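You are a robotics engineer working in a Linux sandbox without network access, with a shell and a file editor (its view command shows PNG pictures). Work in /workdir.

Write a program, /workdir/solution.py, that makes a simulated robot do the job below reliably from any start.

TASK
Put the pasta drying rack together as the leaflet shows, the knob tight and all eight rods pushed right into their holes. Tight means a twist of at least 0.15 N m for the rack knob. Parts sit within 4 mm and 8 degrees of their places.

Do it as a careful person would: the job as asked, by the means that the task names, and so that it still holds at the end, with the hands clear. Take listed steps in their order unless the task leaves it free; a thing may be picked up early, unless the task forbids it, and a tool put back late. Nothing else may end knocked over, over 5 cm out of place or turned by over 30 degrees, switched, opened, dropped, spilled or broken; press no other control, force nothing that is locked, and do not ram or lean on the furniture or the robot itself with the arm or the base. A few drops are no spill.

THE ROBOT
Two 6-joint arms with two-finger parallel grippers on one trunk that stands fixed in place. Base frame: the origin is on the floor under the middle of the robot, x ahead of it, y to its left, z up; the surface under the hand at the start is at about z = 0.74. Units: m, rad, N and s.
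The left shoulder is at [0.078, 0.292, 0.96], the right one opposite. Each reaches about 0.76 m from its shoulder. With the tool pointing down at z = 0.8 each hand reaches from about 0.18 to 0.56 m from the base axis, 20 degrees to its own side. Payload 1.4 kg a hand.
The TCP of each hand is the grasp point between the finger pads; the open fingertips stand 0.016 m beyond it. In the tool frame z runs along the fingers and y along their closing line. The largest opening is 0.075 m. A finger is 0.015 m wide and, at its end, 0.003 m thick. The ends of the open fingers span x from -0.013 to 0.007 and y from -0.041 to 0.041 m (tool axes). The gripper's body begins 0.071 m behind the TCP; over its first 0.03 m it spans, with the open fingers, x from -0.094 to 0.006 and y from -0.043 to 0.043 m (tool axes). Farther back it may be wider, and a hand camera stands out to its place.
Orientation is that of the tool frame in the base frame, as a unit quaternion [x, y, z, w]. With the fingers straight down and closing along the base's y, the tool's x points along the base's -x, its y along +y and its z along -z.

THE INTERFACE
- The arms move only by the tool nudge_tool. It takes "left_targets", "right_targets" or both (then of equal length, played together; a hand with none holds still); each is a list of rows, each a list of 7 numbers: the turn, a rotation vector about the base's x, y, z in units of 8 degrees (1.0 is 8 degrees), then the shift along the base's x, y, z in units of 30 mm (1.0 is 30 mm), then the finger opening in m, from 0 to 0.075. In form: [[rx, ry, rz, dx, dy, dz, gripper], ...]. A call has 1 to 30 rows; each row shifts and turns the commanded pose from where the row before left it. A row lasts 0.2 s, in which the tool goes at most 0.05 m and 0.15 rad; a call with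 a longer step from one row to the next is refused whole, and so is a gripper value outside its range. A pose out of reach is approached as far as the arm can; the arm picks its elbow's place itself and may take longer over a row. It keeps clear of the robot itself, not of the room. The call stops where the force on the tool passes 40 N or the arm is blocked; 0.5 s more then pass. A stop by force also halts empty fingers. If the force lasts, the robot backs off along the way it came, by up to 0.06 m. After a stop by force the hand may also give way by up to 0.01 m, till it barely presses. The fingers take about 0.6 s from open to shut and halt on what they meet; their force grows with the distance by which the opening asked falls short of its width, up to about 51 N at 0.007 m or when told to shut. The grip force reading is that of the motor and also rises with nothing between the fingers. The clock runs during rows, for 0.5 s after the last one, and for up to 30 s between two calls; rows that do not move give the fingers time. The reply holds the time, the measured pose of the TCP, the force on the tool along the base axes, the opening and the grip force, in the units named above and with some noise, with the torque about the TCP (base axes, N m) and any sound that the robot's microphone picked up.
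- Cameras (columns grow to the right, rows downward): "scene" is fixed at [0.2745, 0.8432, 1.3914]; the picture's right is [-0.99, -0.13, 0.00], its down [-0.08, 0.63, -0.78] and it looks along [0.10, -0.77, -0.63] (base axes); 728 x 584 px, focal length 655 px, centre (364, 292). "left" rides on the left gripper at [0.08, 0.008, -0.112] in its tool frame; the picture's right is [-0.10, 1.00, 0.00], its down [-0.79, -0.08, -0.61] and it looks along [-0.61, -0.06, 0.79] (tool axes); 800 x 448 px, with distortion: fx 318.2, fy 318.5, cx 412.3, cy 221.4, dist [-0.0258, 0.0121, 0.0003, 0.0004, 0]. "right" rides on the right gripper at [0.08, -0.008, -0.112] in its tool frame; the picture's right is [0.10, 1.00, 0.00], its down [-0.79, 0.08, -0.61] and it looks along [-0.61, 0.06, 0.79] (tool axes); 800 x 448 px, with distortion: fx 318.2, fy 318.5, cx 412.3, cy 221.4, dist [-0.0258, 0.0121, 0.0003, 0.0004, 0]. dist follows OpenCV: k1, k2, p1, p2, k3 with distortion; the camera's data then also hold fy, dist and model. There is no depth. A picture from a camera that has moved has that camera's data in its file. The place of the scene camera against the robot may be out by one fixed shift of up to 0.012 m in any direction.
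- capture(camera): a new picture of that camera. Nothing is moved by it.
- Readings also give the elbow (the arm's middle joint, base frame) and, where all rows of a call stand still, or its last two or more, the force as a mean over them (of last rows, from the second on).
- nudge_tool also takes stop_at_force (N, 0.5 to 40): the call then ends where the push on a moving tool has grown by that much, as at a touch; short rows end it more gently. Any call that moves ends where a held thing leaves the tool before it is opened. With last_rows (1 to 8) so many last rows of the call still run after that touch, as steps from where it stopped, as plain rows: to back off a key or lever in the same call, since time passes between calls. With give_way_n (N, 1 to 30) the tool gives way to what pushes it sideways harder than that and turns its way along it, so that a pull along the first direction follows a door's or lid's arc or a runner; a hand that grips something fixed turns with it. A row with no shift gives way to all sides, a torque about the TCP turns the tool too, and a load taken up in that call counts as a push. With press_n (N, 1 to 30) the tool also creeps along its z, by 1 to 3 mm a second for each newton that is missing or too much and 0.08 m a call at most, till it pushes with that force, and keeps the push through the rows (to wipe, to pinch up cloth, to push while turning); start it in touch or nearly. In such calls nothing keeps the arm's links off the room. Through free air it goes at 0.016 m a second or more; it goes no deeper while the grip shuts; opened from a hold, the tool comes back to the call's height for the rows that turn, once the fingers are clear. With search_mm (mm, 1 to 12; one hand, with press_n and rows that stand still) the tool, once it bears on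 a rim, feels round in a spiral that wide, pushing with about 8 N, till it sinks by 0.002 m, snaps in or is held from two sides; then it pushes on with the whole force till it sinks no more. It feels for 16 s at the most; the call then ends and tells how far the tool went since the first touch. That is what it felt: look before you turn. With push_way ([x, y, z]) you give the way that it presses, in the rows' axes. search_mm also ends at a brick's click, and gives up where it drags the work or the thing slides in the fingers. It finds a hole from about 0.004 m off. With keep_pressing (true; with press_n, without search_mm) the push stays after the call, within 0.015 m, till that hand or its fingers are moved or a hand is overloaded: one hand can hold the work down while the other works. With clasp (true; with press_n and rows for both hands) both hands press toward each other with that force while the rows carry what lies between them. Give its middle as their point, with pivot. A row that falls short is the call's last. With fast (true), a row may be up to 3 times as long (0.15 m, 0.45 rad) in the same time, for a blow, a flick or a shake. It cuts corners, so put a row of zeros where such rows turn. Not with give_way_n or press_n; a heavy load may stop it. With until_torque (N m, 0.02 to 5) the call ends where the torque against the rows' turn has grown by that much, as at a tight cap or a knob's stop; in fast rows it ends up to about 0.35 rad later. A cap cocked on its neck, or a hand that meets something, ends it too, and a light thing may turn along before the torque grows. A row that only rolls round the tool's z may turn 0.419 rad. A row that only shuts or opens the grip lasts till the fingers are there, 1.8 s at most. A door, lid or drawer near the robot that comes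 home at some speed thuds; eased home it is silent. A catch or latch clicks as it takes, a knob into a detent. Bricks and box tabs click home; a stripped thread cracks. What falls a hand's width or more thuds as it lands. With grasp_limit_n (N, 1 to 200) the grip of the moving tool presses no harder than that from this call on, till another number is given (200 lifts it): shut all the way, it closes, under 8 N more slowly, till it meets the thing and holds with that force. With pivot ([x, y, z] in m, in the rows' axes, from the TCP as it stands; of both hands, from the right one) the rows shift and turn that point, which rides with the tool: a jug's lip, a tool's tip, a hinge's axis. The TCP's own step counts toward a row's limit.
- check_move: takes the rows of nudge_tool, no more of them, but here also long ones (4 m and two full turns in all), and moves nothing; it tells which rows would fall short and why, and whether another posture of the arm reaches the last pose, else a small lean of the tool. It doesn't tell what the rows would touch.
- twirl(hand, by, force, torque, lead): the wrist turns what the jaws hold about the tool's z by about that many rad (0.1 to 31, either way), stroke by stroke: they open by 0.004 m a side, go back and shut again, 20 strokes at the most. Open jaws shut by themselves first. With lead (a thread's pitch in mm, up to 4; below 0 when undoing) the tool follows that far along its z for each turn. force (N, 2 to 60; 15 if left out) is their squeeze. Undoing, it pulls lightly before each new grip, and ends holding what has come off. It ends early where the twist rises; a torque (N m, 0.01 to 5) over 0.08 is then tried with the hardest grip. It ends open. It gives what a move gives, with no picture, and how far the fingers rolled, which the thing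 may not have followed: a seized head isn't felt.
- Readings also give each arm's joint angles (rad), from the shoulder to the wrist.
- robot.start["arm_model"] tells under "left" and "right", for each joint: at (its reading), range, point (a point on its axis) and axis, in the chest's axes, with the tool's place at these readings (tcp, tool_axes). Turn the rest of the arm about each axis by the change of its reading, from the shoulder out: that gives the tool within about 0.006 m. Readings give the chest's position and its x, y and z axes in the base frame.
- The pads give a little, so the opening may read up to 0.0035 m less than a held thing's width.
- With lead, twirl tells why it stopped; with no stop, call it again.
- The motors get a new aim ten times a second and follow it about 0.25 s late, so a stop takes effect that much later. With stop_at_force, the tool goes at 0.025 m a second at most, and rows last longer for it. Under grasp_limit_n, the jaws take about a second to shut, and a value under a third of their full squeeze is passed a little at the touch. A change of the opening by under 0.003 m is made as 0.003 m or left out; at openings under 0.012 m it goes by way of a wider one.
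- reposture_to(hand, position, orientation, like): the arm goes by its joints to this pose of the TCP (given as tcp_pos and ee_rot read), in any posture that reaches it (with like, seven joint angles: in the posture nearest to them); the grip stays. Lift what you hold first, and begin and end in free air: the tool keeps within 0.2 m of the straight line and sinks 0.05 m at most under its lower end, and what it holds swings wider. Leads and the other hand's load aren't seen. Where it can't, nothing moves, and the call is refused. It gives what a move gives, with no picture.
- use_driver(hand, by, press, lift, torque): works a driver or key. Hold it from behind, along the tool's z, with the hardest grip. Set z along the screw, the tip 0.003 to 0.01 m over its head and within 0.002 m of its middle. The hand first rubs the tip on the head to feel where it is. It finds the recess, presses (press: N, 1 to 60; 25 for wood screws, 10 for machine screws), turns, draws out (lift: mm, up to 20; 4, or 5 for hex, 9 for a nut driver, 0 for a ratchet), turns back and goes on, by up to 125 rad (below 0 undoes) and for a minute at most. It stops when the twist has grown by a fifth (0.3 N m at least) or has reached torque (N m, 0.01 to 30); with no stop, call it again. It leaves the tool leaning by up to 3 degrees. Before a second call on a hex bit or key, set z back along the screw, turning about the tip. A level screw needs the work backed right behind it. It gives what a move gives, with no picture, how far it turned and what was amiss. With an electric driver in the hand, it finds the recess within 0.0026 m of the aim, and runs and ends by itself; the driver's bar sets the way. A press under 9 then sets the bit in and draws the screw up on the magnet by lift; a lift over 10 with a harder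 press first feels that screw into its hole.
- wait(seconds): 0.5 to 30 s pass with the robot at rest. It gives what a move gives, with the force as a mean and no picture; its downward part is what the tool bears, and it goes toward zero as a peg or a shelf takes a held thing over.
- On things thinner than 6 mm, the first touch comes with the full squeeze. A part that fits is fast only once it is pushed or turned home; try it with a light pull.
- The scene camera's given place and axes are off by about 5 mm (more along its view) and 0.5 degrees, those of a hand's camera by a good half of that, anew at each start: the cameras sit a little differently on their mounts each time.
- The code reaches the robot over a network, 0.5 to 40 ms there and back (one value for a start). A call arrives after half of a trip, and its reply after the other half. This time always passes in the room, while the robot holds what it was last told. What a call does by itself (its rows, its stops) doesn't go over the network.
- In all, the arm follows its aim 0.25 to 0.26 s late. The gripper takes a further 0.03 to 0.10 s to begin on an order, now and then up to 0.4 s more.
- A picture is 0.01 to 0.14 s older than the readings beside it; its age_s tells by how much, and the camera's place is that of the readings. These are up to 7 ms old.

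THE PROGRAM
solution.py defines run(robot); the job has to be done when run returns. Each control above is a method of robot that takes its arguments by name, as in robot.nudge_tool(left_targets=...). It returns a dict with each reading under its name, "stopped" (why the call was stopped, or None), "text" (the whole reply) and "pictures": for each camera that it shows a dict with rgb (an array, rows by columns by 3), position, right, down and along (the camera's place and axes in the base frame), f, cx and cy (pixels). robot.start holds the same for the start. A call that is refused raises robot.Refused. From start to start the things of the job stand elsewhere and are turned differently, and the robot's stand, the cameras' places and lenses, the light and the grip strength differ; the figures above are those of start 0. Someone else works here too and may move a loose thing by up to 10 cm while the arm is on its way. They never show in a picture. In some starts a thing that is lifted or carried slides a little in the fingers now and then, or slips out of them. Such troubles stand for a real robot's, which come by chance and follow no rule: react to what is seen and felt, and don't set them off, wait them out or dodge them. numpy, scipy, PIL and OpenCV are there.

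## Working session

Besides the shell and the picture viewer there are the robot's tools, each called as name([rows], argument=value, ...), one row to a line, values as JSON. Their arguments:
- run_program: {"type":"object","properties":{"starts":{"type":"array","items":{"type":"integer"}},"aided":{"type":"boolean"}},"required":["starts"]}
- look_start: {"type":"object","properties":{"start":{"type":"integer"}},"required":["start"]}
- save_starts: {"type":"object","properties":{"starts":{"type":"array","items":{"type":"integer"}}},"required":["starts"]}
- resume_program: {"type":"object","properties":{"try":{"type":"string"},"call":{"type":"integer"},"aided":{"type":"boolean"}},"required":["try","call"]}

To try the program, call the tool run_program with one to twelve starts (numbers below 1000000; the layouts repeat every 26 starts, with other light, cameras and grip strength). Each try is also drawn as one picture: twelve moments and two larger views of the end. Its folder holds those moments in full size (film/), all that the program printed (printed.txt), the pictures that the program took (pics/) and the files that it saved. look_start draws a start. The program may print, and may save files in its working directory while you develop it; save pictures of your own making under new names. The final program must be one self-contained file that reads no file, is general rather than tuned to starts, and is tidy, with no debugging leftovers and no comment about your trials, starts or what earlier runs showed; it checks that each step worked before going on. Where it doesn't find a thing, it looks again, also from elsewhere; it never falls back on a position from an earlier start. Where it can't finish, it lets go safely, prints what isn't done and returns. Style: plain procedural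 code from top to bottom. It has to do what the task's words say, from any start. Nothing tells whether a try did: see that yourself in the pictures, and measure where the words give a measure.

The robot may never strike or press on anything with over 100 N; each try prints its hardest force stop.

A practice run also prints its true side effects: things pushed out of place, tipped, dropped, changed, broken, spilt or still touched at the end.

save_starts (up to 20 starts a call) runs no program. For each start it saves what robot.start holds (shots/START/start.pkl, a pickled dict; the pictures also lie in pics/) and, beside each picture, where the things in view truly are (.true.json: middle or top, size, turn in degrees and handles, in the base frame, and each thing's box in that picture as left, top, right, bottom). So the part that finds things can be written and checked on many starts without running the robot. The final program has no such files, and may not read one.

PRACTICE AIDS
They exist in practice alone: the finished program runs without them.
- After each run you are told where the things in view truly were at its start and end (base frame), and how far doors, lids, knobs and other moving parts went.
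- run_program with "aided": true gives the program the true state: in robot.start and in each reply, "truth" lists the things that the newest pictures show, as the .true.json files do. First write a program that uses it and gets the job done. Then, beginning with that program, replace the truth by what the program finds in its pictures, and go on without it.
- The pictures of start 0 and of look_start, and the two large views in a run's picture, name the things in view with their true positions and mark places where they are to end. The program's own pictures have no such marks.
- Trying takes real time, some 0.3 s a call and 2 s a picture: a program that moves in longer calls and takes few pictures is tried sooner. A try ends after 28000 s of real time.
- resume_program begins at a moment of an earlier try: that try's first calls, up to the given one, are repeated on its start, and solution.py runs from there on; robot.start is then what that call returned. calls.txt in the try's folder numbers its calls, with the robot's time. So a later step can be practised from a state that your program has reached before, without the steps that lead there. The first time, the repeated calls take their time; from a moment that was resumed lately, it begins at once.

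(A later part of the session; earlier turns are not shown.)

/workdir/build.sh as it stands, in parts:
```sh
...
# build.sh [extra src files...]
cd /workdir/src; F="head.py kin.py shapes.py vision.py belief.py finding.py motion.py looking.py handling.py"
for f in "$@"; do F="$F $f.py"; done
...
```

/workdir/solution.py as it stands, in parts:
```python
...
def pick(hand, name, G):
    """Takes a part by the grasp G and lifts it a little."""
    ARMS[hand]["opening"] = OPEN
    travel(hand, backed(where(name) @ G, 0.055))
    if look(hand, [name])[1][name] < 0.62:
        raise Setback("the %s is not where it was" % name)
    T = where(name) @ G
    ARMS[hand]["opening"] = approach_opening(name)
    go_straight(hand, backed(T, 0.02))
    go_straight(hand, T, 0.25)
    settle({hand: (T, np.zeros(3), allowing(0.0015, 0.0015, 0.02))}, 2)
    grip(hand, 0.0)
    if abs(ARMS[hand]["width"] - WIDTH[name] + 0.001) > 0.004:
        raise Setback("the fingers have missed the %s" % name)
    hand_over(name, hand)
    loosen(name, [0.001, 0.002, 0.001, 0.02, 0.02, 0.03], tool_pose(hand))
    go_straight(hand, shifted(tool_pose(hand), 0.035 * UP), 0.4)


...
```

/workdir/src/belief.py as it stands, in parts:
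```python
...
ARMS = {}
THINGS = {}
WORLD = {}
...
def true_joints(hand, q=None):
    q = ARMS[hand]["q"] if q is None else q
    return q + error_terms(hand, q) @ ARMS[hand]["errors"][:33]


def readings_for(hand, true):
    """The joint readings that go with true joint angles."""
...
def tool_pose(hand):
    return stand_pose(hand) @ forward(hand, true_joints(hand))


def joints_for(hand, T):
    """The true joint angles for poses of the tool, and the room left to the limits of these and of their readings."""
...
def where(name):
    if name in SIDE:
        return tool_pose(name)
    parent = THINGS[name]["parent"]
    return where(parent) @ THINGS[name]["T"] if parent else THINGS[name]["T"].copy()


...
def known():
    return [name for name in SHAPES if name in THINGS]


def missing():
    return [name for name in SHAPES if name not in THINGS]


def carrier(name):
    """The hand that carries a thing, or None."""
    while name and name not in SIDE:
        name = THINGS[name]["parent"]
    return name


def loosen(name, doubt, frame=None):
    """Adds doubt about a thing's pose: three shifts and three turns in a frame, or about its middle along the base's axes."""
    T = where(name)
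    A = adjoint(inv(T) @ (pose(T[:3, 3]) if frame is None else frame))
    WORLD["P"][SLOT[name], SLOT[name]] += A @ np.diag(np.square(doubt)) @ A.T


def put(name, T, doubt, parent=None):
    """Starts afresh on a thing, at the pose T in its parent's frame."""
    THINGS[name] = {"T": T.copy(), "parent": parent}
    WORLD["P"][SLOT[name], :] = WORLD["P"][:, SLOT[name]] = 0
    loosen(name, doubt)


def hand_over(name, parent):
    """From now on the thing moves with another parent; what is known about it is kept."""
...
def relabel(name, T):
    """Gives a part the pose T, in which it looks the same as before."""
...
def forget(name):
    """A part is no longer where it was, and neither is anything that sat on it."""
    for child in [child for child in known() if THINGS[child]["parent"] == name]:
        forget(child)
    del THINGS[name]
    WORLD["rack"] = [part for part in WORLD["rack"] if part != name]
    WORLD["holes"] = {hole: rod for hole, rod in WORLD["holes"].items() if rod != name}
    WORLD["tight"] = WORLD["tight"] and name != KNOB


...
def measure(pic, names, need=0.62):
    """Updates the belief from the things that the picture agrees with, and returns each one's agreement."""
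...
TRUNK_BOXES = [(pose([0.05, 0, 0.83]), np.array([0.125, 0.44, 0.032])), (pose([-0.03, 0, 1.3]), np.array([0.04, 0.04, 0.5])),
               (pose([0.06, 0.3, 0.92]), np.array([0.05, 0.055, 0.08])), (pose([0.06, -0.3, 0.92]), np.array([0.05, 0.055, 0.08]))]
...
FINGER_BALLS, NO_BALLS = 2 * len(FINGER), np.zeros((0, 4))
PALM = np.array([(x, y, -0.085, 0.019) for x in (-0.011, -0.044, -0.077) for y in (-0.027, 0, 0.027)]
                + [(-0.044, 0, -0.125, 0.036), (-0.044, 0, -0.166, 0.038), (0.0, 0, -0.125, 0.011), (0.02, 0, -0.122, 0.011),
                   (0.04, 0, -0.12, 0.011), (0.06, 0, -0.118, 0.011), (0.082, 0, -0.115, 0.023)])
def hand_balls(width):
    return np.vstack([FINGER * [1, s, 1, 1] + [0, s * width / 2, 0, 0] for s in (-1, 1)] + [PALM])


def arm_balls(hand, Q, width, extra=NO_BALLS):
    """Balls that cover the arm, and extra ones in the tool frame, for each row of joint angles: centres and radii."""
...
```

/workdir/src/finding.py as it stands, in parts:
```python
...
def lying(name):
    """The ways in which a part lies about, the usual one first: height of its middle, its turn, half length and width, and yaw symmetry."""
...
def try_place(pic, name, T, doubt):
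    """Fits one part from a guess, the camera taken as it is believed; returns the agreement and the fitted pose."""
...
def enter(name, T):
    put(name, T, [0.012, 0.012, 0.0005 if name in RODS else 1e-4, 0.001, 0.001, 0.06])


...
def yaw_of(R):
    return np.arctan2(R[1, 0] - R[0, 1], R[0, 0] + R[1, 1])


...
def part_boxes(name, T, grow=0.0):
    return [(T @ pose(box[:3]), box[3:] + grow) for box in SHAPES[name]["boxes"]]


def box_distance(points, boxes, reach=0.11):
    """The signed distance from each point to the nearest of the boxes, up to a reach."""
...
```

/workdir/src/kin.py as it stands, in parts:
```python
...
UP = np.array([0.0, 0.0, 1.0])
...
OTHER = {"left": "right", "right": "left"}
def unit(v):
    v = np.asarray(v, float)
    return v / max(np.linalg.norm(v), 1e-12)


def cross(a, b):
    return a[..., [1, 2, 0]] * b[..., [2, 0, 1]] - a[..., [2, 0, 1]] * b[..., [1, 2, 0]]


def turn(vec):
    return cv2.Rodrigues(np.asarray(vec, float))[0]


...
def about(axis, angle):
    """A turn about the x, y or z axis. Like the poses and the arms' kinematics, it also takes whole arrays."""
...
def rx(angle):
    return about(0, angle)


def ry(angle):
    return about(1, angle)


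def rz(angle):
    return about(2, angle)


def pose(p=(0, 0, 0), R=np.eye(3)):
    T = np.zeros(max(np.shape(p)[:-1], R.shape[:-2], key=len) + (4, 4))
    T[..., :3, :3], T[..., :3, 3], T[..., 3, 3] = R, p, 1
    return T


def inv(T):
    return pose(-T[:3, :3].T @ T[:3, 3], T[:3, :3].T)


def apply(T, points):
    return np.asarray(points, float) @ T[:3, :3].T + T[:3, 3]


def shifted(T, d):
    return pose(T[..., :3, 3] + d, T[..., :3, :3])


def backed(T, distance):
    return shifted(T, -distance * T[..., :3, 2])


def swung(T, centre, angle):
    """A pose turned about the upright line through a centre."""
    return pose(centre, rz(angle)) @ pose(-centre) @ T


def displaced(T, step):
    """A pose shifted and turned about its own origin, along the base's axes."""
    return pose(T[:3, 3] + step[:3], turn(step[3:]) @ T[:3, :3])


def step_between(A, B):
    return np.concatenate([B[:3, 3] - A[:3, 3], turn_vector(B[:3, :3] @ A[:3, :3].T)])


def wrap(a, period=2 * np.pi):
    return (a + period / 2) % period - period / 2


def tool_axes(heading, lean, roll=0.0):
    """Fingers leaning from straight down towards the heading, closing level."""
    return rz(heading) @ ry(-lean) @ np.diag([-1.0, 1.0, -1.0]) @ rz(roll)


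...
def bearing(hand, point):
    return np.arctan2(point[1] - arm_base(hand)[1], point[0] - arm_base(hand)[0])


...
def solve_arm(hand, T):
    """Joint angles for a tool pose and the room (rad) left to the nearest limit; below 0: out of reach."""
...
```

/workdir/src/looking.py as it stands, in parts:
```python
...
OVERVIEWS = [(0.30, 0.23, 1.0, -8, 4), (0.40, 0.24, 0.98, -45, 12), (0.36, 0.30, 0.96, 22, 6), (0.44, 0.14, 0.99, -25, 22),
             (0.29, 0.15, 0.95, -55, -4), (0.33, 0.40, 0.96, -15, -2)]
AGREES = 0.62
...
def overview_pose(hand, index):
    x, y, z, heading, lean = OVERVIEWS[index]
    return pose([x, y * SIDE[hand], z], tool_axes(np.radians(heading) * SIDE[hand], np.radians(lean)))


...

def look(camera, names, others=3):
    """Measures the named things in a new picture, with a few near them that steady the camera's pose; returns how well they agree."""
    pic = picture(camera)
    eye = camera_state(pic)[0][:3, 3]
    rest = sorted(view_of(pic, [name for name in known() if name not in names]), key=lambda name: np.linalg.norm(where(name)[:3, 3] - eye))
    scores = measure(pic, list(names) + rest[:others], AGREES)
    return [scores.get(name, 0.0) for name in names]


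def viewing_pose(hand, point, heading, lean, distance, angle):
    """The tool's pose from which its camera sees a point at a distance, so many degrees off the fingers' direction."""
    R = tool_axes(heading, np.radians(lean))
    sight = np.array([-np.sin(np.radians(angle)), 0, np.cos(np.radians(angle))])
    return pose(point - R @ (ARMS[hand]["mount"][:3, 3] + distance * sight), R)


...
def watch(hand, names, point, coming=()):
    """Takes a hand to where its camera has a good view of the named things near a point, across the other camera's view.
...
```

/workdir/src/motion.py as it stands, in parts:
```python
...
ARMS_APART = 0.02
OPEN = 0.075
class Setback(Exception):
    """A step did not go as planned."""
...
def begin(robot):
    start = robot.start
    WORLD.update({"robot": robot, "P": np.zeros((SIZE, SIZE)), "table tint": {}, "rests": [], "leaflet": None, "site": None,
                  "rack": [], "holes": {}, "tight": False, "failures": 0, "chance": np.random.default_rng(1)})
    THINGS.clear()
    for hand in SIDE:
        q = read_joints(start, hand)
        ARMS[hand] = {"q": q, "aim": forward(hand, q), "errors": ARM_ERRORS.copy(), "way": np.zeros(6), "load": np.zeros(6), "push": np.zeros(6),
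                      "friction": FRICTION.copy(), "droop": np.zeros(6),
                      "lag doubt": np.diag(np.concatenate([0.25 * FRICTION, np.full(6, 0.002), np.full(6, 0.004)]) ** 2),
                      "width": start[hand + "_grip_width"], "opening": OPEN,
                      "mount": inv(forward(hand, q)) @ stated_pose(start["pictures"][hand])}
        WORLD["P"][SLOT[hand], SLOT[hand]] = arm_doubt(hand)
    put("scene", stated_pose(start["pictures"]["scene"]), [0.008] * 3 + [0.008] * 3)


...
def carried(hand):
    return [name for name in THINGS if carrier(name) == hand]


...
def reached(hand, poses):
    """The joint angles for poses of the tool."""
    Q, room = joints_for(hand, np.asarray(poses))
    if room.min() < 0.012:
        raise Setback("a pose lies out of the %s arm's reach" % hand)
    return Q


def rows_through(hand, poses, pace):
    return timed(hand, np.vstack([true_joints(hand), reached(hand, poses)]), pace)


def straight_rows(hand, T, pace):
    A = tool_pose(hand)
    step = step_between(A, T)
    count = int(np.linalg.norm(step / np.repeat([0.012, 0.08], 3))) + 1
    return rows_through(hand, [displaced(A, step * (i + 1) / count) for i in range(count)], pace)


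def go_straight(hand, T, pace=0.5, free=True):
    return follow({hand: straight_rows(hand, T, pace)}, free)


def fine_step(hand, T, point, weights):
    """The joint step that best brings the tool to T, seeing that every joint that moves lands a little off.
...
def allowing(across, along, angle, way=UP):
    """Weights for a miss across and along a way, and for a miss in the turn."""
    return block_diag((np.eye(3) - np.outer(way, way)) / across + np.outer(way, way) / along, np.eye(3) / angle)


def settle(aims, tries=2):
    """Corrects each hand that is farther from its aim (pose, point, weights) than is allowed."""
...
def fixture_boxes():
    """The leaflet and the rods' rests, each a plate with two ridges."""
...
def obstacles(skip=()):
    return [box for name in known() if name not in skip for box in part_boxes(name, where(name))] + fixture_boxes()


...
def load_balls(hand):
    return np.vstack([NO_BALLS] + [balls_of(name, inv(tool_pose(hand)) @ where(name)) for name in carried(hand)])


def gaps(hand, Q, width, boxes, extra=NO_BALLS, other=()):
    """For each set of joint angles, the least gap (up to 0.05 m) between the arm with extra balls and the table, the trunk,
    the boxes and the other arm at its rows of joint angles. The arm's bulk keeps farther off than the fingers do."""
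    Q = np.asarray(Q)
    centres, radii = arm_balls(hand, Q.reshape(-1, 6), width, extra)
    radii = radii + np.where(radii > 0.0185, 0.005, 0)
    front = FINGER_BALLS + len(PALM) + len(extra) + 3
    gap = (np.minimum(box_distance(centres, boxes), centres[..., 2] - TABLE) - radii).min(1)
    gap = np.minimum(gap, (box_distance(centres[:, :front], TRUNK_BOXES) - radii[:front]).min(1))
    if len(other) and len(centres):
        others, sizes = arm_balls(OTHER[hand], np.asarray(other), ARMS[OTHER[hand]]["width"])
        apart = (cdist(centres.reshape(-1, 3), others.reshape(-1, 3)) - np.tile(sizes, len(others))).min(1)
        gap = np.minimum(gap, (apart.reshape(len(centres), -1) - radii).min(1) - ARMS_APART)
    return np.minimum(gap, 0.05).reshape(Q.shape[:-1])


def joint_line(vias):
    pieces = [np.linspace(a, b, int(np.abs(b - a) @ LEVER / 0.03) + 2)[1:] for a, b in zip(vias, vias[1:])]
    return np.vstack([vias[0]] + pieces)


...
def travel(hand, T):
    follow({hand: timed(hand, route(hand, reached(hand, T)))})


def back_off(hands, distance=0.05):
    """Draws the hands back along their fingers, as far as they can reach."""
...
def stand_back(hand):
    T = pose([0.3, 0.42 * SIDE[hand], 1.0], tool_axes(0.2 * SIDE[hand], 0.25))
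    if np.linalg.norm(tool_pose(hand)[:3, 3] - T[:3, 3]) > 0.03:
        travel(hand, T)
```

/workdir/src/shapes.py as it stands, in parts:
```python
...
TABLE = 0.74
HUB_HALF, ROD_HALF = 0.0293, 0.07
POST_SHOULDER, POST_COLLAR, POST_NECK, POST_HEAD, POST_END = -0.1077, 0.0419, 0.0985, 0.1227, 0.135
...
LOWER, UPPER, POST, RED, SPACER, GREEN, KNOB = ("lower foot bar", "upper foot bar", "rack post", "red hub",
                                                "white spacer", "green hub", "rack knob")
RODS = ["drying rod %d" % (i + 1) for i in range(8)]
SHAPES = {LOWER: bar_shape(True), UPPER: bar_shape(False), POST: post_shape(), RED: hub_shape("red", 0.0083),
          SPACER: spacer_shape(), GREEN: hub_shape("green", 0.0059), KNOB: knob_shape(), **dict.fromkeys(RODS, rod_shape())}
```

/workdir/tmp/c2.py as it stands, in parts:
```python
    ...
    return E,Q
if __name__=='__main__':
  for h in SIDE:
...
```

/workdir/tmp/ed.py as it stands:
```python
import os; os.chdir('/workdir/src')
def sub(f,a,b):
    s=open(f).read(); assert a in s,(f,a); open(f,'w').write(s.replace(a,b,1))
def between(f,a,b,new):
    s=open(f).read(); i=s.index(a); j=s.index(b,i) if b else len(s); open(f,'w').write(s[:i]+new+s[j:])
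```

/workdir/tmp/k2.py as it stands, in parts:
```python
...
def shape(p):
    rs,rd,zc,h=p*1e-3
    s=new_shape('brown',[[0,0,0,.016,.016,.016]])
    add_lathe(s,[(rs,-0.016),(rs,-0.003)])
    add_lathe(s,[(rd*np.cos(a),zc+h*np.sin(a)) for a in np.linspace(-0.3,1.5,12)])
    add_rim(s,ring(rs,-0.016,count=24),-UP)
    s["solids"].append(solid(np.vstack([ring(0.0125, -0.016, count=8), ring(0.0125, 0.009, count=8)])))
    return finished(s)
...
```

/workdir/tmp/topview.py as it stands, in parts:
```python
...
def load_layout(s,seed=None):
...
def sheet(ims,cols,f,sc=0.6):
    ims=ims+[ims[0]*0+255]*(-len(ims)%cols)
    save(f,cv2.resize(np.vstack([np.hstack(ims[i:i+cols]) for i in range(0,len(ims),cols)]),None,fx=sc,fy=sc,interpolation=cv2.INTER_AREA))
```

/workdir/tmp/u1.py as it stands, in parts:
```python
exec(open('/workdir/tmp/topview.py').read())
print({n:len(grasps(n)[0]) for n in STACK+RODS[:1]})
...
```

View /workdir/tmp/m0.png

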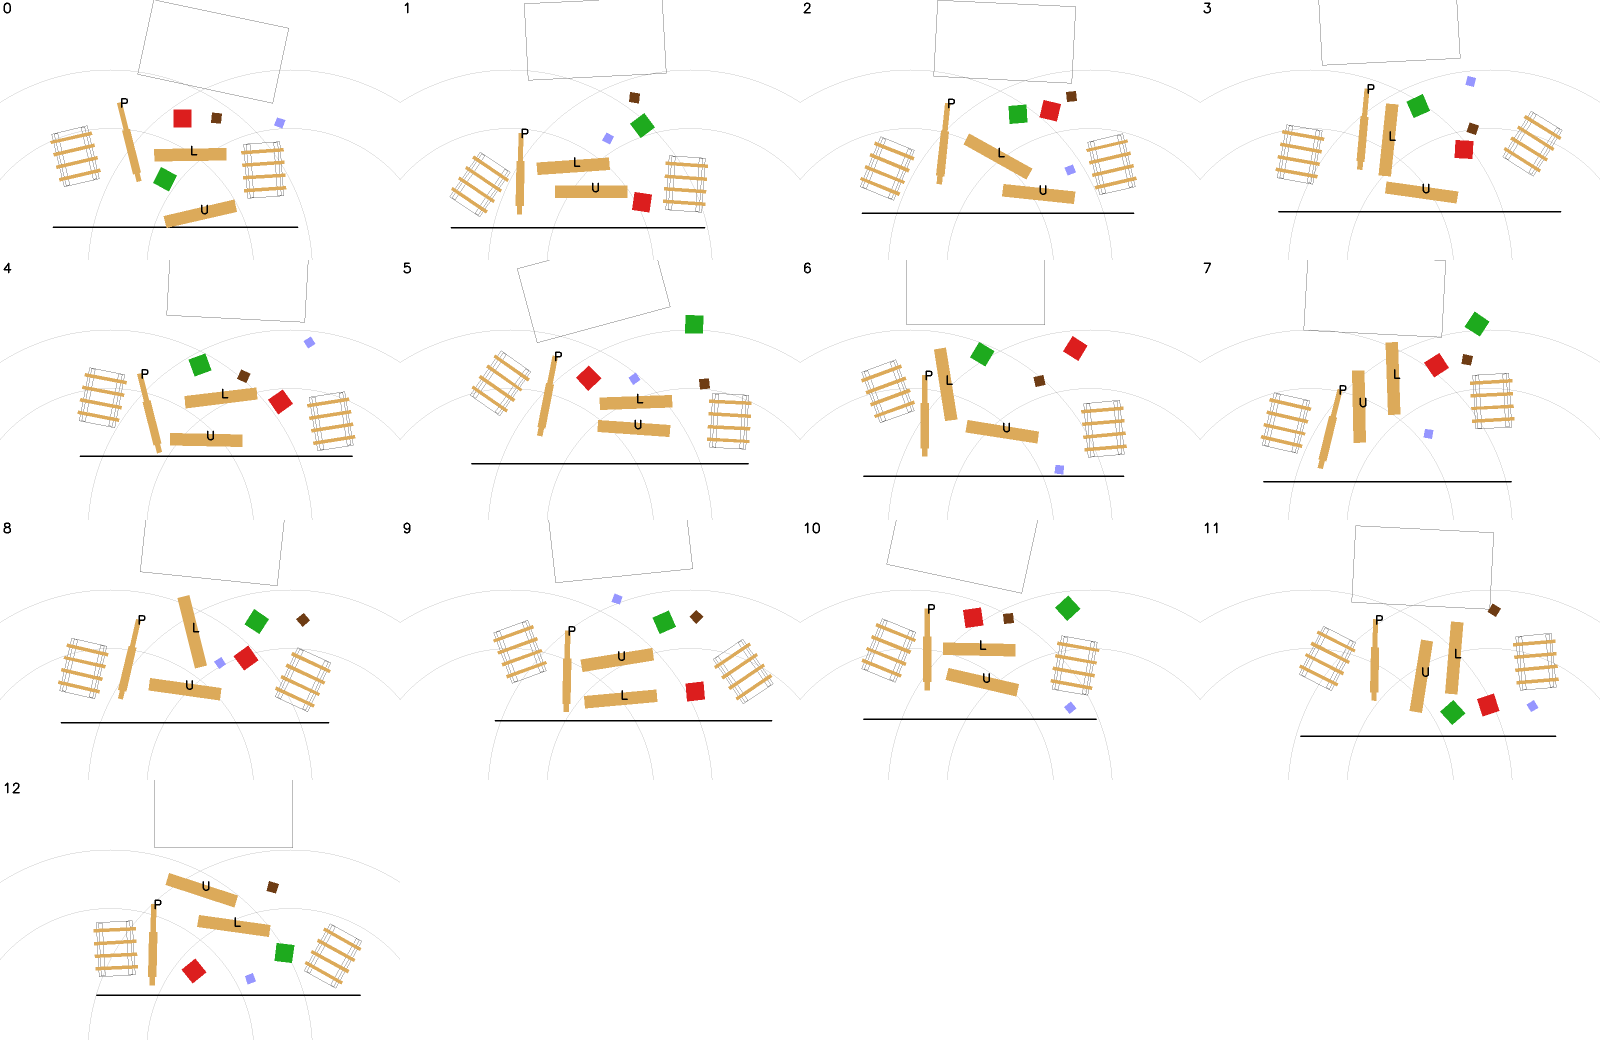

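View /workdir/tmp/m1.png

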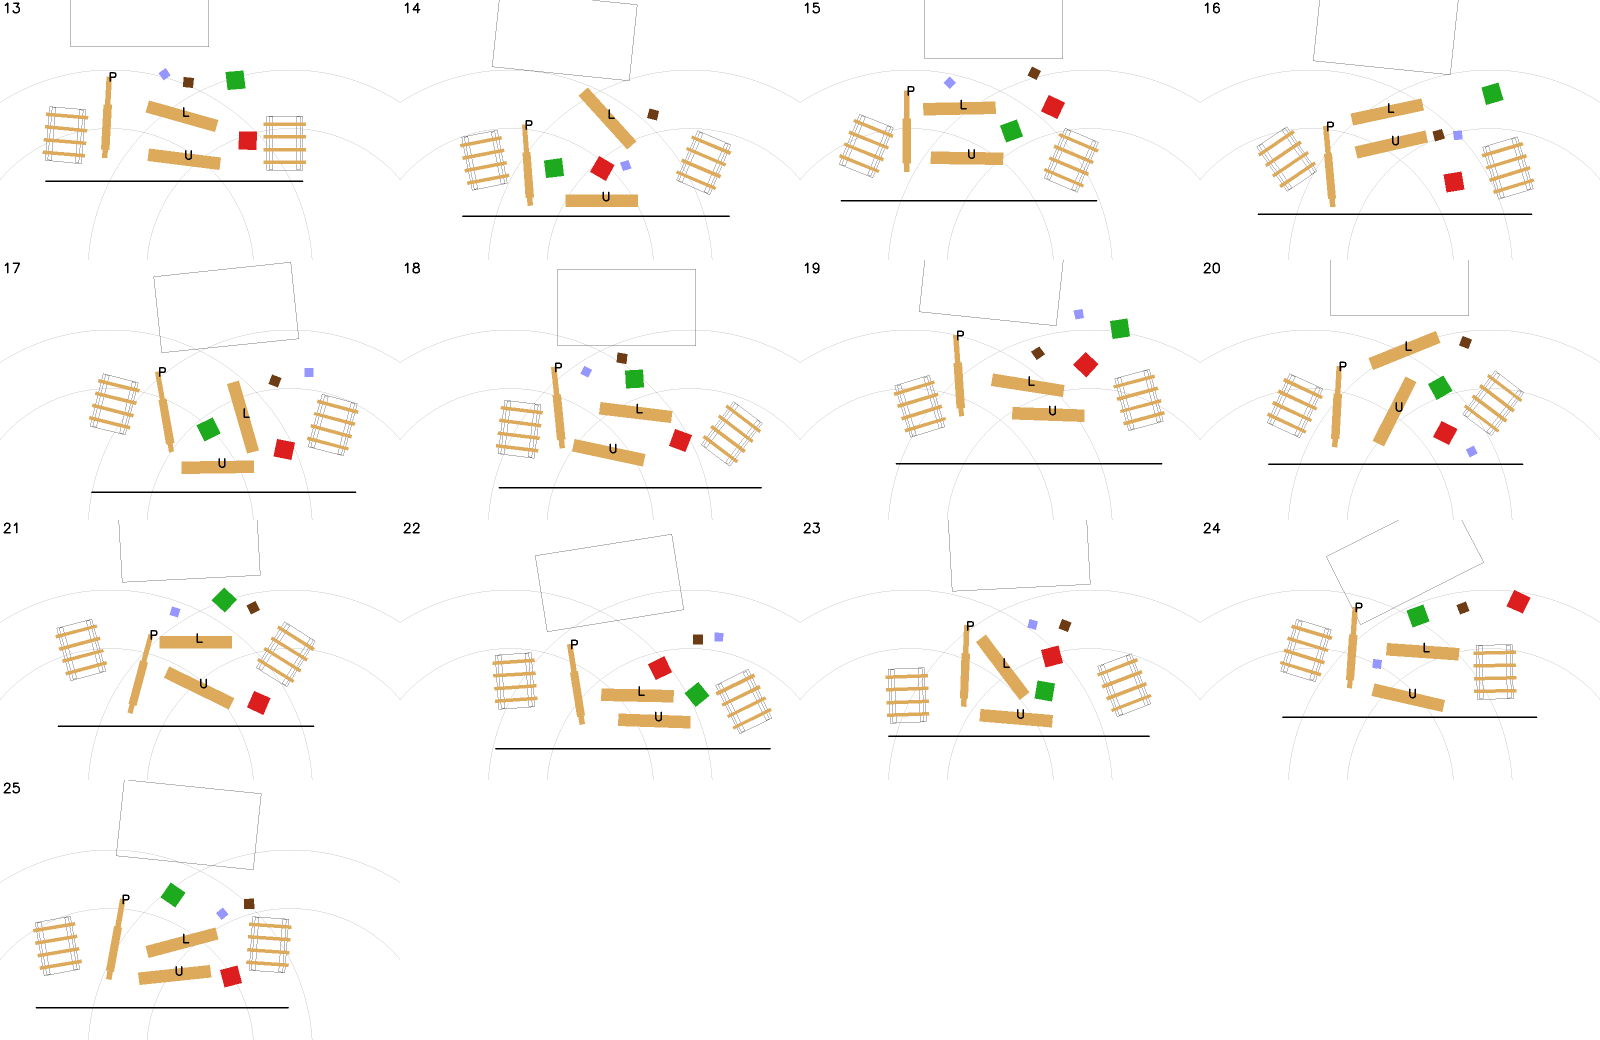

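```bash
cd /workdir; cat > src/handling.py <<'EOF'


# ---------------------------------------------------------------- choosing how to hold a part and where to put it

STACK = [LOWER, UPPER, POST, RED, SPACER, GREEN, KNOB]
WIDTH = {LOWER: 0.04, UPPER: 0.04, POST: 0.026, RED: 0.0586, GREEN: 0.0586, SPACER: 0.028, KNOB: 0.031, **dict.fromkeys(RODS, 0.01)}
SEAT = {UPPER: (LOWER, pose(R=rz(np.pi / 2))), POST: (UPPER, pose([0, 0, 0.014 - POST_SHOULDER])),
        RED: (POST, pose([0, 0, POST_COLLAR + 0.012])), SPACER: (POST, pose([0, 0, POST_COLLAR + 0.041])),
        GREEN: (POST, pose([0, 0, POST_COLLAR + 0.07], rz(np.pi / 4))), KNOB: (POST, pose([0, 0, POST_COLLAR + 0.098]))}
HOVER = {LOWER: 0.035, UPPER: 0.034, POST: 0.046, RED: 0.111, SPACER: 0.087, GREEN: 0.053, KNOB: 0.029}
LIFT = 0.035 * UP
FOOT_RADIUS, HOLE_DEPTH = 0.122, 0.019


@lru_cache(maxsize=None)
def symmetries(name):
    """The turns after which a part looks the same."""
    count = 2 if name in (LOWER, UPPER) else 36 if name in RODS + [KNOB] else 4
    turns = rz(2 * np.pi * np.arange(count) / count)
    return pose(R=np.vstack([turns, turns @ rx(np.pi)]) if name in RODS + [RED, SPACER, GREEN] else turns)


def nearest_turn(name, T):
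    """Of the poses in which a part looks as it does in T, the one nearest to how it lies."""
    poses, R = T @ symmetries(name), where(name)[:3, :3]
    T = poses[(poses[:, :3, :3] * R).sum((1, 2)).argmax()]
    return T @ pose(R=rz(yaw_of(T[:3, :3].T @ R))) if name in RODS + [KNOB] else T


def approach_opening(name):
    return min(OPEN, WIDTH[name] + 0.02)


@lru_cache(maxsize=None)
def grasps(name):
    """The tool's poses in a part's frame at which the part can be held, and their costs.

    A spot gives a point on the part as it lies, how far the TCP stays short of it, the tool's heading and a cost."""
    height, R = lying(name)[0][:2]
    if name in (LOWER, UPPER):
        spots = [(-0.042, 0, 0, 0, 0), (0.042, 0, 0, 0, 0), (-0.065, 0, 0, 0, 1), (-0.085, -0.002, 0.004, 0, 3)]
        leans, best = range(-14, 57, 7), 21
    elif name == POST:
        spots = [(x, 0, 0, heading, abs(x) * 12) for x in (-0.06, -0.03, -0.012, 0.005, 0.022) for heading in (0, np.pi)]
        leans, best = range(-30, 51, 5), -10
    elif name in RODS:
        spots = [(-0.023, 0, 0.008, 0, 0), (-0.023, 0, 0.011, 0, 0.4), (-0.023, 0.002, 0.013, 0, 1.5)]
        leans, best = range(0, 56, 5), 20
    else:
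        x, z = {SPACER: (-0.006, 0.006), KNOB: (0, 0.005)}.get(name, (-0.018, 0.003))
        spots = [(0, 0.003 * (name == KNOB), 0, 0, 0), (0.6 * x, 0.6 * z, 0.006, 0, 0.6), (x, z, 0.011, 0, 2)]
        leans, best = [*range(-50, -8, 14), *range(-8, 61, 4), *range(70, 150, 10)], 44
    found, balls = [], hand_balls(approach_opening(name))
    for (x, z, short, heading, cost), lean in product(spots, np.radians(leans)):
        G = backed(pose([x, 0, z], tool_axes(heading, lean)), short)
        tip = G[2, 3] - 0.016 * np.cos(lean) - 0.006 * abs(np.sin(lean))
        G = pose(R=R.T) @ shifted(G, max(0.0035 - height - tip, 0) * UP)
        if (box_distance(apply(G, balls[:, :3]), part_boxes(name, np.eye(4))) - balls[:, 3]).min() > 0.002:
            found.append((G, cost + min(((np.degrees(lean) - best) / (14 if name in RODS else 30)) ** 2, 5)))
    return tuple(np.array(column) for column in zip(*found))


def hold_costs(hand, opening, T, way, boxes, lenient=False):
    """The cost of holding something at each of the tool's poses: the hand comes or goes along its fingers, and moves with it along a way."""
    costs = np.full(T.shape[:-2], np.inf)
    usable = (T[..., 2, 2] < 0.4) & (solve_arm(hand, T)[1] > -0.25)
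    if usable.any():
        T = T[usable]
        Q, room = joints_for(hand, np.stack([T, backed(T, 0.025), backed(T, 0.055), shifted(T, way / 2), shifted(T, way)], 1))
        room, gap = room.min(1), np.full(len(T), -1.0)
        inside = room > (0.018 if lenient else 0.035)
        if inside.any():
            gap[inside] = gaps(hand, Q[inside], opening, boxes).min(1)
        strain = 0.006 / np.maximum(room, 0.03) ** 2 + 0.3 * (Q[:, 0, 4] - np.pi / 2) ** 2 + 1.5 * T[:, 2, 1] ** 2
        costs[usable] = np.where(gap > (-0.002 if lenient else 0.001), strain + 400 * np.maximum(0.003 - gap, 0), np.inf)
    return costs


def grasp_costs(hand, name, poses, way, boxes, among=slice(None)):
    """For each grasp, the least cost of holding a part at one of the poses, and that pose."""
    costs = hold_costs(hand, approach_opening(name), poses[:, None] @ grasps(name)[0][among], way, boxes)
    return costs.min(0), poses[costs.argmin(0)]


def pick_costs(hand, name, boxes):
    """For each grasp, the cost of taking a part from where it lies, and its pose for that. Setbacks make the choice vary."""
    costs, poses = grasp_costs(hand, name, where(name) @ symmetries(name), way_out(name), boxes)
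    return costs + grasps(name)[1] + WORLD["chance"].uniform(0, 0.7 * WORLD["failures"], len(costs)), poses


def can_take(name, boxes):
    return any(np.isfinite(pick_costs(hand, name, boxes)[0]).any() for hand in SIDE)


def loose():
    """The parts that lie about."""
    return [name for name in known() if not THINGS[name]["parent"] and name not in WORLD["rack"]]


def seat(name):
    """The pose in which a part belongs: on the part under it or, before that one is in place, over the site."""
    if name == LOWER:
        return WORLD["site"]
    under, T = SEAT[name]
    return (where(under) if under in WORLD["rack"] else seat(under)) @ T


def hole_pose(hole, depth):
    """The pose of a rod whose tip is so deep in a hole; a hole is a hub and the number of its side."""
    hub, side = hole
    return where(hub) @ pose(R=rz(side * np.pi / 2)) @ pose([HUB_HALF - depth + ROD_HALF, 0, 0], ry(-np.pi / 2))


def way_out(name):
    """The straight move that takes a part clear of what it lies on or sits in."""
    T = where(name)
    if name in SEAT and WORLD["rack"]:
        off = T[:3, 3] - seat(name)[:3, 3]
        if np.hypot(off[0], off[1]) < 0.015 and abs(T[2, 2]) > 0.9:
            return max(HOVER[name] - off[2], 0.005) * UP
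    if name in RODS and RED in WORLD["rack"] and T[2, 3] > TABLE + 0.12:
        off = (T[:3, 3] - where(RED)[:3, 3]) * [1, 1, 0]
        return np.clip(0.12 - np.linalg.norm(off), 0.005, 0.04) * unit(off)
    return LIFT


def spot_job(name, T):
    """A job names a part's goals, the way back from them, what stands about, and the hands that may do it."""
    return {"goals": T @ symmetries(name), "way": LIFT, "boxes": obstacles([name]), "hands": list(SIDE)}


def rod_job(name, hand, skip=()):
    """The job of taking a rod to the hand's next hole; the hand keeps to its side of the rack."""
    T = hole_pose(WORLD["pair"][hand], HOLE_DEPTH)
    middle = pose(where(RED)[:3, 3] + 0.2 * UP, T[:3, :3]), np.array([0.25, 0.12, 0.022])
    return {"goals": T @ symmetries(name)[:36], "way": -0.044 * T[:3, 2], "boxes": obstacles([name, *skip]) + [middle], "hands": [hand]}


def job_of(name, skip=()):
    """The job of taking a part to where it belongs, among the things as they will stand by then."""
    if name in RODS:
        hands = [hand for hand, rod in WORLD["chosen"].items() if rod == name]
        return rod_job(name, hands[0], skip) if hands else dict(spot_job(name, where(name)), hands=[])
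    before = [part for part in STACK[:STACK.index(name)] if part not in WORLD["rack"]]
    boxes = obstacles([name, *before, *skip]) + [box for part in before for box in part_boxes(part, seat(part))]
    return {"goals": seat(name) @ symmetries(name), "way": HOVER[name] * UP, "boxes": boxes, "hands": list(SIDE)}


def goal_costs(hand, name, job):
    return grasp_costs(hand, name, job["goals"], job["way"], job["boxes"])[0]


def tool_for(name, T):
    """The tool's pose at which the part that it holds lies at T."""
    return T @ inv(THINGS[name]["T"])


def held_cost(name, job):
    """The cost of taking a part to a goal as it is held, and that goal."""
    costs = hold_costs(carrier(name), approach_opening(name), tool_for(name, job["goals"]), job["way"], job["boxes"], True)
    return costs.min() if carrier(name) in job["hands"] else np.inf, job["goals"][costs.argmin()]


def plan_transfer(name, job):
    """The best way to take a part from where it lies to a goal: the cost, the hand, the grasp and the part's pose for it."""
    plans = []
    for hand in job["hands"]:
        costs, poses = pick_costs(hand, name, job["boxes"])
        costs = costs + goal_costs(hand, name, job)
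        plans.append((costs.min(), hand, grasps(name)[0][costs.argmin()], poses[costs.argmin()]))
    return min(plans, key=lambda plan: plan[0])


def foot_boxes(count=2):
    """The foot at its site, as a cross or, with more bars, as the circle in which it turns."""
    return [box for k in range(count) for box in part_boxes(LOWER, WORLD["site"] @ pose(R=rz(k * np.pi / count)))]


def clearance(name, poses, boxes):
    """How far a part at each of the poses would be from the boxes."""
    balls = SHAPES[name]["balls"]
    return (box_distance(balls[:, :3] @ poses[..., :3, :3].swapaxes(-1, -2) + poses[..., None, :3, 3], boxes) - balls[:, 3]).min(-1)


def free_places(name, keep_off):
    """Poses in which a part could be put down clear of everything and of the rack's site, each with a cost, the best first."""
    edge, low, high = WORLD["table"]
    ways = lying(name)[name in RODS:] if name in RODS or abs(where(name)[2, 2]) < 0.8 else lying(name)[:1]
    chance, places = WORLD["chance"], []
    for number, (height, R, length, _, period) in enumerate(ways):
        spots = chance.uniform([max(edge + 0.03, 0.24), low, TABLE + height], [0.68, high, TABLE + height], (5000, 3))
        yaws = chance.uniform(0, period, len(spots))
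        poses = pose(spots, rz(yaws) @ R)
        gap = clearance(name, poses, obstacles([name]) + foot_boxes(12 if name in RODS else 2) + keep_off)
        reach = length * np.abs(rz(yaws)[:, :2, 0])
        beyond = np.maximum(edge + reach[:, 0] - spots[:, 0], np.maximum(low - spots[:, 1], spots[:, 1] - high) + reach[:, 1])
        costs = 2 * np.linalg.norm(spots - where(name)[:3, 3], axis=1) + 40 * np.maximum(0.04 - gap, 0) + 30 * np.maximum(beyond + 0.02, 0)
        places += [(costs[i] + 0.5 * number, poses[i]) for i in np.flatnonzero((gap > 0.014) & (beyond < 0.025))]
    return sorted(places, key=lambda place: place[0])


def plan_detour(name, job, keep_off=()):
    """The cost and the pose of a place on the table to which a part can be taken, and from which it can best be taken on to a goal."""
    def leg(T, ends, boxes):
        least = np.inf
        for hand, costs in ends.items():
            among = [i for i in np.argsort(costs)[:16] if np.isfinite(costs[i])]
            if among:
                least = min(least, (grasp_costs(hand, name, T @ symmetries(name), LIFT, boxes, among)[0] + costs[among]).min())
        return least

    boxes = obstacles([name])
    firsts = {hand: pick_costs(hand, name, boxes)[0] for hand in SIDE if not carrier(name)}
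    lasts = {hand: np.minimum(goal_costs(hand, name, job), 15) + grasps(name)[1] for hand in job["hands"]}
    floor = min([costs.min() for costs in firsts.values()], default=0.0)
    best, places = (np.inf, None), free_places(name, list(keep_off))
    for cost, T in places[:60] + places[60::max(1, len(places) // 300)]:
        if cost + floor < best[0] - 0.7:
            cost += min(leg(T, lasts, job["boxes"]), 20)
            if cost + floor < best[0]:
                cost += leg(T, firsts, boxes) if firsts else held_cost(name, spot_job(name, T))[0]
                best = min(best, (cost, T), key=lambda option: option[0])
    return best


def plan_drawing(name):
    """How a part that lies too far off to be taken can be drawn in: the cost, the hand, the tool's pose in the part's frame,
    the way, and whether the fingertips pinch it or press on its top."""
    T, boxes, plans = where(name), obstacles([name]), []
    top = max(TABLE + way[0] for way in lying(name) if TABLE + way[0] < T[2, 3] + 0.002) * 2 - TABLE
    for hand, pinch in product(SIDE, (False, True) if name in (SPACER, KNOB) else (False,)):
        ahead = bearing(hand, T[:3, 3])
        rolls = (0, 15, -15, 30, -30) if pinch else (0, 45, -45, 80, -80, 105, -105)
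        heading, lean, roll = np.radians(list(product((0, 20, -20, 40, -40), range(30, 71, 4), rolls))).T
        near = T[:3, :3].T @ -rz(ahead)[:, 0]
        offset = [np.copysign(0.06, near[0]), 0, 0] if name in (LOWER, UPPER) else 0.017 * near * (name in (RED, GREEN))
        point = np.append(apply(T, offset)[:2], top - 0.011 if pinch else top + 0.004)
        tools = backed(pose(point, tool_axes(ahead + heading, lean, roll)), 0.011 if pinch else 0.015)
        for angle, length in product(np.radians((0, 25, -25, 50, -50)), (0.1, 0.07, 0.04)):
            way = -length * rz(ahead + angle)[:, 0]
            costs = hold_costs(hand, approach_opening(name) if pinch else 0.0, tools, way, boxes)
            room = clearance(name, np.array([shifted(T, f * way) for f in (0.5, 1)]), boxes).min()
            cost = costs.min() + 200 * max(0.012 - room, 0) + 25 * (0.1 - length * np.cos(angle)) + 8 * (name in (SPACER, KNOB) and not pinch)
            plans.append((cost if room > 0 else np.inf, hand, inv(T) @ tools[costs.argmin()], way, pinch))
    return min(plans, key=lambda plan: plan[0])


def in_the_way(name):
    """The nearest loose part without which a part could be taken, or drawn in, and brought to its goal."""
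    for other in sorted(set(loose()) - {name}, key=lambda other: clearance(other, where(other), part_boxes(name, where(name))))[:5]:
        job, thing = job_of(name, [other]), THINGS.pop(other)
        free = (any(np.isfinite(goal_costs(hand, name, job)).any() for hand in SIDE)
                and (can_take(name, obstacles([name])) or np.isfinite(plan_drawing(name)[0])))
        THINGS[other] = thing
        if free and can_take(other, obstacles([other])):
            return other
    raise Setback("no hand can get at the %s" % name)


# ---------------------------------------------------------------- taking, carrying and putting down

def confirm(hand, name):
    """Measures a part from close by."""
    loosen(name, [0.002, 0.002, 0, 0, 0, 0.02])
    if look(hand, [name])[0] < AGREES:
        if name in loose():
            forget(name)
        raise Setback("the %s is not where it was" % name)


def reach_for(hand, name, G, opening):
    """Brings the tool along its fingers to the pose G in a part's frame, after a look at the part."""
    ARMS[hand]["opening"] = opening
    travel(hand, backed(where(name) @ G, 0.055))
    confirm(hand, name)
    T = where(name) @ G
    go_straight(hand, backed(T, 0.02))
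    go_straight(hand, T, 0.25)
    settle({hand: (T, np.zeros(3), allowing(0.0015, 0.0015, 0.02))})


def take_hold(hand, name, G):
    reach_for(hand, name, G, approach_opening(name))
    grip(hand, 0.0)
    if abs(ARMS[hand]["width"] - WIDTH[name] + 0.001) > 0.004:
        raise Setback("the fingers have missed the %s" % name)


def take_over(hand, name):
    """From now on a part moves with the hand, whose fingers have squared it."""
    hand_over(name, hand)
    loosen(name, [0.001, 0.002, 0.001, 0.02, 0.02, 0.03], tool_pose(hand))


def pick(name, job):
    """Takes a part in the way that suits a job best, and lifts it clear."""
    _, hand, G, T = plan_transfer(name, job)
    stand_back(OTHER[hand])
    relabel(name, T)
    way = way_out(name)
    take_hold(hand, name, G)
    take_over(hand, name)
    go_straight(hand, shifted(tool_pose(hand), way), 0.4, way[2] == LIFT[2])
    check_hold(name)


def slipped_out(name):
    return ARMS[carrier(name)]["width"] < 0.5 * WIDTH[name]


def check_hold(name, others=()):
    """Measures how a part lies in the fingers, along with other things; returns how well those agree with the picture."""
    hand = carrier(name)
    if slipped_out(name):
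        forget(name)
        raise Setback("the %s has slipped out of the fingers" % name)
    loosen(name, [0.001, 0.0002, 0.001, 0.003, 0.01, 0.003], tool_pose(hand))
    pic = picture(hand)
    scores = compare(pic, [name, *others])
    if scores[0] < 0.75 and search_in_hand(pic, name, scores[0]):
        scores = compare(pic, [name, *others])
    return scores[1:]


def search_in_hand(pic, name, score):
    """Looks for a part that may have slid or turned between the fingers; tells whether a better pose was found."""
    tool, grasp = tool_pose(pic["camera"]), THINGS[name]["T"]
    tries = [try_place(pic, name, tool @ pose([x, 0, z], ry(angle)) @ grasp, [0.004, 0.004, 0.004, 0.08, 0.08, 0.08])
             for x, z, angle in [(0, 0, a) for a in (0, 0.2, -0.2, 0.4, -0.4)] + [(0.008, 0, 0), (-0.008, 0, 0), (0, 0.008, 0)]]
    best, T = max(tries, key=lambda found: found[0])
    if best > score + 0.08:
        put(name, inv(tool) @ T, [0.002, 0.002, 0.002, 0.03, 0.03, 0.03], pic["camera"])
    return best > score + 0.08


def carry(name, job, others=()):
    """Takes a held part to the start of the way to its goal and checks the hold; returns the goal."""
    goal = held_cost(name, job)[1]
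    travel(carrier(name), tool_for(name, shifted(goal, job["way"])))
    check_hold(name, others)
    if np.isinf(held_cost(name, dict(job, goals=goal[None]))[0]):
        raise Setback("the %s has slid too far in the fingers" % name)
    return goal


def let_go(name, parent=None):
    hand = carrier(name)
    grip(hand, approach_opening(name))
    hand_over(name, parent)
    back_off([hand], 0.055)


def set_down(name, T):
    """Puts a held part down on the table."""
    hand = carrier(name)
    stand_back(OTHER[hand])
    goal = carry(name, spot_job(name, T))
    go_straight(hand, tool_for(name, shifted(goal, 0.008 * UP)), 0.4)
    go_straight(hand, tool_for(name, shifted(goal, -0.001 * UP)), 0.2, False)
    let_go(name)
    enter(name, goal)
    confirm(hand, name)


def move_aside(name, keep_off=()):
    """Puts a part where it is out of the way and well placed for its turn."""
    T = plan_detour(name, job_of(name), keep_off)[1]
    if T is None:
        raise Setback("there is no place to put the %s down" % name)
    move_to(name, T)


def move_to(name, T):
    if not carrier(name):
        pick(name, spot_job(name, T))
    if np.isfinite(held_cost(name, spot_job(name, T))[0]):
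        set_down(name, T)


def draw_in(name, hand, G, way, pinch):
    """Draws a part along the table with the fingertips."""
    stand_back(OTHER[hand])
    reach_for(hand, name, G if pinch else pose(0.004 * where(name)[2, :3]) @ G, approach_opening(name) if pinch else 0.0)
    T, push = where(name) @ G, {hand: np.array([0, 0, 0 if pinch else -3.0, 0, 0, 0])}
    if pinch:
        grip(hand, 0.0)
    else:
        follow({hand: reached(hand, [shifted(T, -0.001 * UP)] * 4)}, False, push)
    forget(name)
    follow({hand: straight_rows(hand, shifted(T, way), 0.2)}, False, push)
    if pinch:
        grip(hand, approach_opening(name))
    else:
        follow({hand: reached(hand, [shifted(T, way + 0.015 * UP)] * 4)}, False)
    back_off([hand], 0.07)
    search_missing(picture(hand), True)


def make_way(name):
    """Draws in a part that cannot be taken where it lies, or moves another one that hinders it."""
    cost, *drawing = (np.inf,) if can_take(name, obstacles([name])) or name in RODS + [POST] else plan_drawing(name)
    if np.isfinite(cost):
        draw_in(name, *drawing)
    else:
        move_aside(in_the_way(name), part_boxes(name, where(name), 0.06) + part_boxes(name, job_of(name)["goals"][0], 0.05))


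def fetch(name):
    """Does one step towards having a part in a hand that can take it to its goal."""
    job = job_of(name)
    if carrier(name):
        return move_aside(name)
    direct = plan_transfer(name, job)[0]
    cost, T = plan_detour(name, job) if direct > 5 else (np.inf, None)
    if min(direct, cost) > 40 or not any(np.isfinite(goal_costs(hand, name, job)).any() for hand in job["hands"]):
        make_way(name)
    elif cost + 2 < direct:
        move_to(name, T)
    else:
        pick(name, job)


def ready(name):
    """Whether a part is in a hand that can take it to its goal."""
    return bool(carrier(name)) and np.isfinite(held_cost(name, job_of(name))[0])
EOF
cat > src/task.py <<'EOF'


# ---------------------------------------------------------------- the foot, the post and what goes on it

STOPS = {UPPER: (0.018, 0.008, 0.0), POST: (0.032, 0.02, 0.01, 0.002), RED: (0.087, 0.076, 0.06, 0.052, 0.037, 0.018, 0.001),
         SPACER: (0.063, 0.052, 0.036, 0.028, 0.013, 0.001), GREEN: (0.029, 0.018, 0.009, 0.001), KNOB: (0.015, 0.006)}
UNDERSIDE = {UPPER: 0.014, POST: POST_END, RED: 0.012, SPACER: 0.017, GREEN: 0.012, KNOB: 0.016}
KNOB_STARTED = 0.0085


def blockers():
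    """The loose parts that lie where the foot has to go."""
    lower_bar = part_boxes(LOWER, WORLD["site"])
    return [name for name in loose() if name != LOWER and clearance(name, where(name), lower_bar if name == UPPER else foot_boxes()) < 0.012]


def choose_site():
    """Picks the rack's place: within easy reach of both arms, with room to turn, and with few parts to clear away."""
    options, lower_bar = [], where(LOWER)[:3, 3]
    for x, y, yaw in product(np.arange(0.36, 0.56, 0.01), np.arange(-0.12, 0.121, 0.01), (np.pi / 4, -np.pi / 4)):
        WORLD["site"] = pose([x, y, TABLE + 0.014], rz(yaw))
        room = min(box_distance(WORLD["site"][:3, 3], fixture_boxes(), 0.2) - 0.02, x - WORLD["table"][0] + 0.005) - FOOT_RADIUS
        cost = ((x - 0.41) / 0.05) ** 2 + (y / 0.045) ** 2 + 250 * max(-room, 0) + np.linalg.norm(lower_bar - WORLD["site"][:3, 3])
        options.append((cost + 0.7 * len(blockers()), WORLD["site"]))
    WORLD["site"] = min(options, key=lambda option: option[0])[1]


def out_of_reach_later():
    """The parts that can be got at now, but not once the rack stands."""
    names = [name for name in STACK[1:] if name in loose() and not can_take(name, job_of(name)["boxes"])]
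    return [name for name in names if can_take(name, obstacles([name])) or name != POST and np.isfinite(plan_drawing(name)[0])]


def shake_rack(shift, tilt):
    """Adds doubt about the rack after a touch: its foot may have slid, and its post may lean in its loose seat."""
    loosen(LOWER, [shift, shift, 0, 0, 0, 8 * shift])
    if POST in WORLD["rack"]:
        loosen(POST, [0.0002, 0.0002, 0, tilt, tilt, 0.004], pose(apply(where(POST), [0, 0, -0.12])))


def off_seat(name):
    """How a part lies against its seat: sideways, in height and in angle."""
    step = step_between(nearest_turn(name, seat(name)), where(name))
    return np.hypot(step[0], step[1]), step[2], np.linalg.norm(step[3:])


def seated(name):
    aside, height, angle = off_seat(name)
    return aside < 0.003 and abs(height) < (KNOB_STARTED if name == KNOB else 0.0025) and angle < (0.25 if name == KNOB else 0.11)


def join_rack(name):
    """From now on a part counts as being in its seat, with the little play that it has there."""
    if name != LOWER:
        under, T = SEAT[name][0], nearest_turn(name, seat(name))
        lift = np.clip(off_seat(name)[1], 0, KNOB_STARTED) if name == KNOB else 0
        put(name, inv(where(under)) @ shifted(T, lift * UP), [0.0002, 0.0002, 0.001 if name == KNOB else 0.0002, 0.002, 0.002, 0.025], under)
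    WORLD["rack"].append(name)


def lay_lower_bar():
    set_down(LOWER, WORLD["site"])
    if np.linalg.norm((where(LOWER) - WORLD["site"])[:2, 3]) > 0.015:
        raise Setback("the %s has not come to lie at its site" % LOWER)
    join_rack(LOWER)


def fit_on(name):
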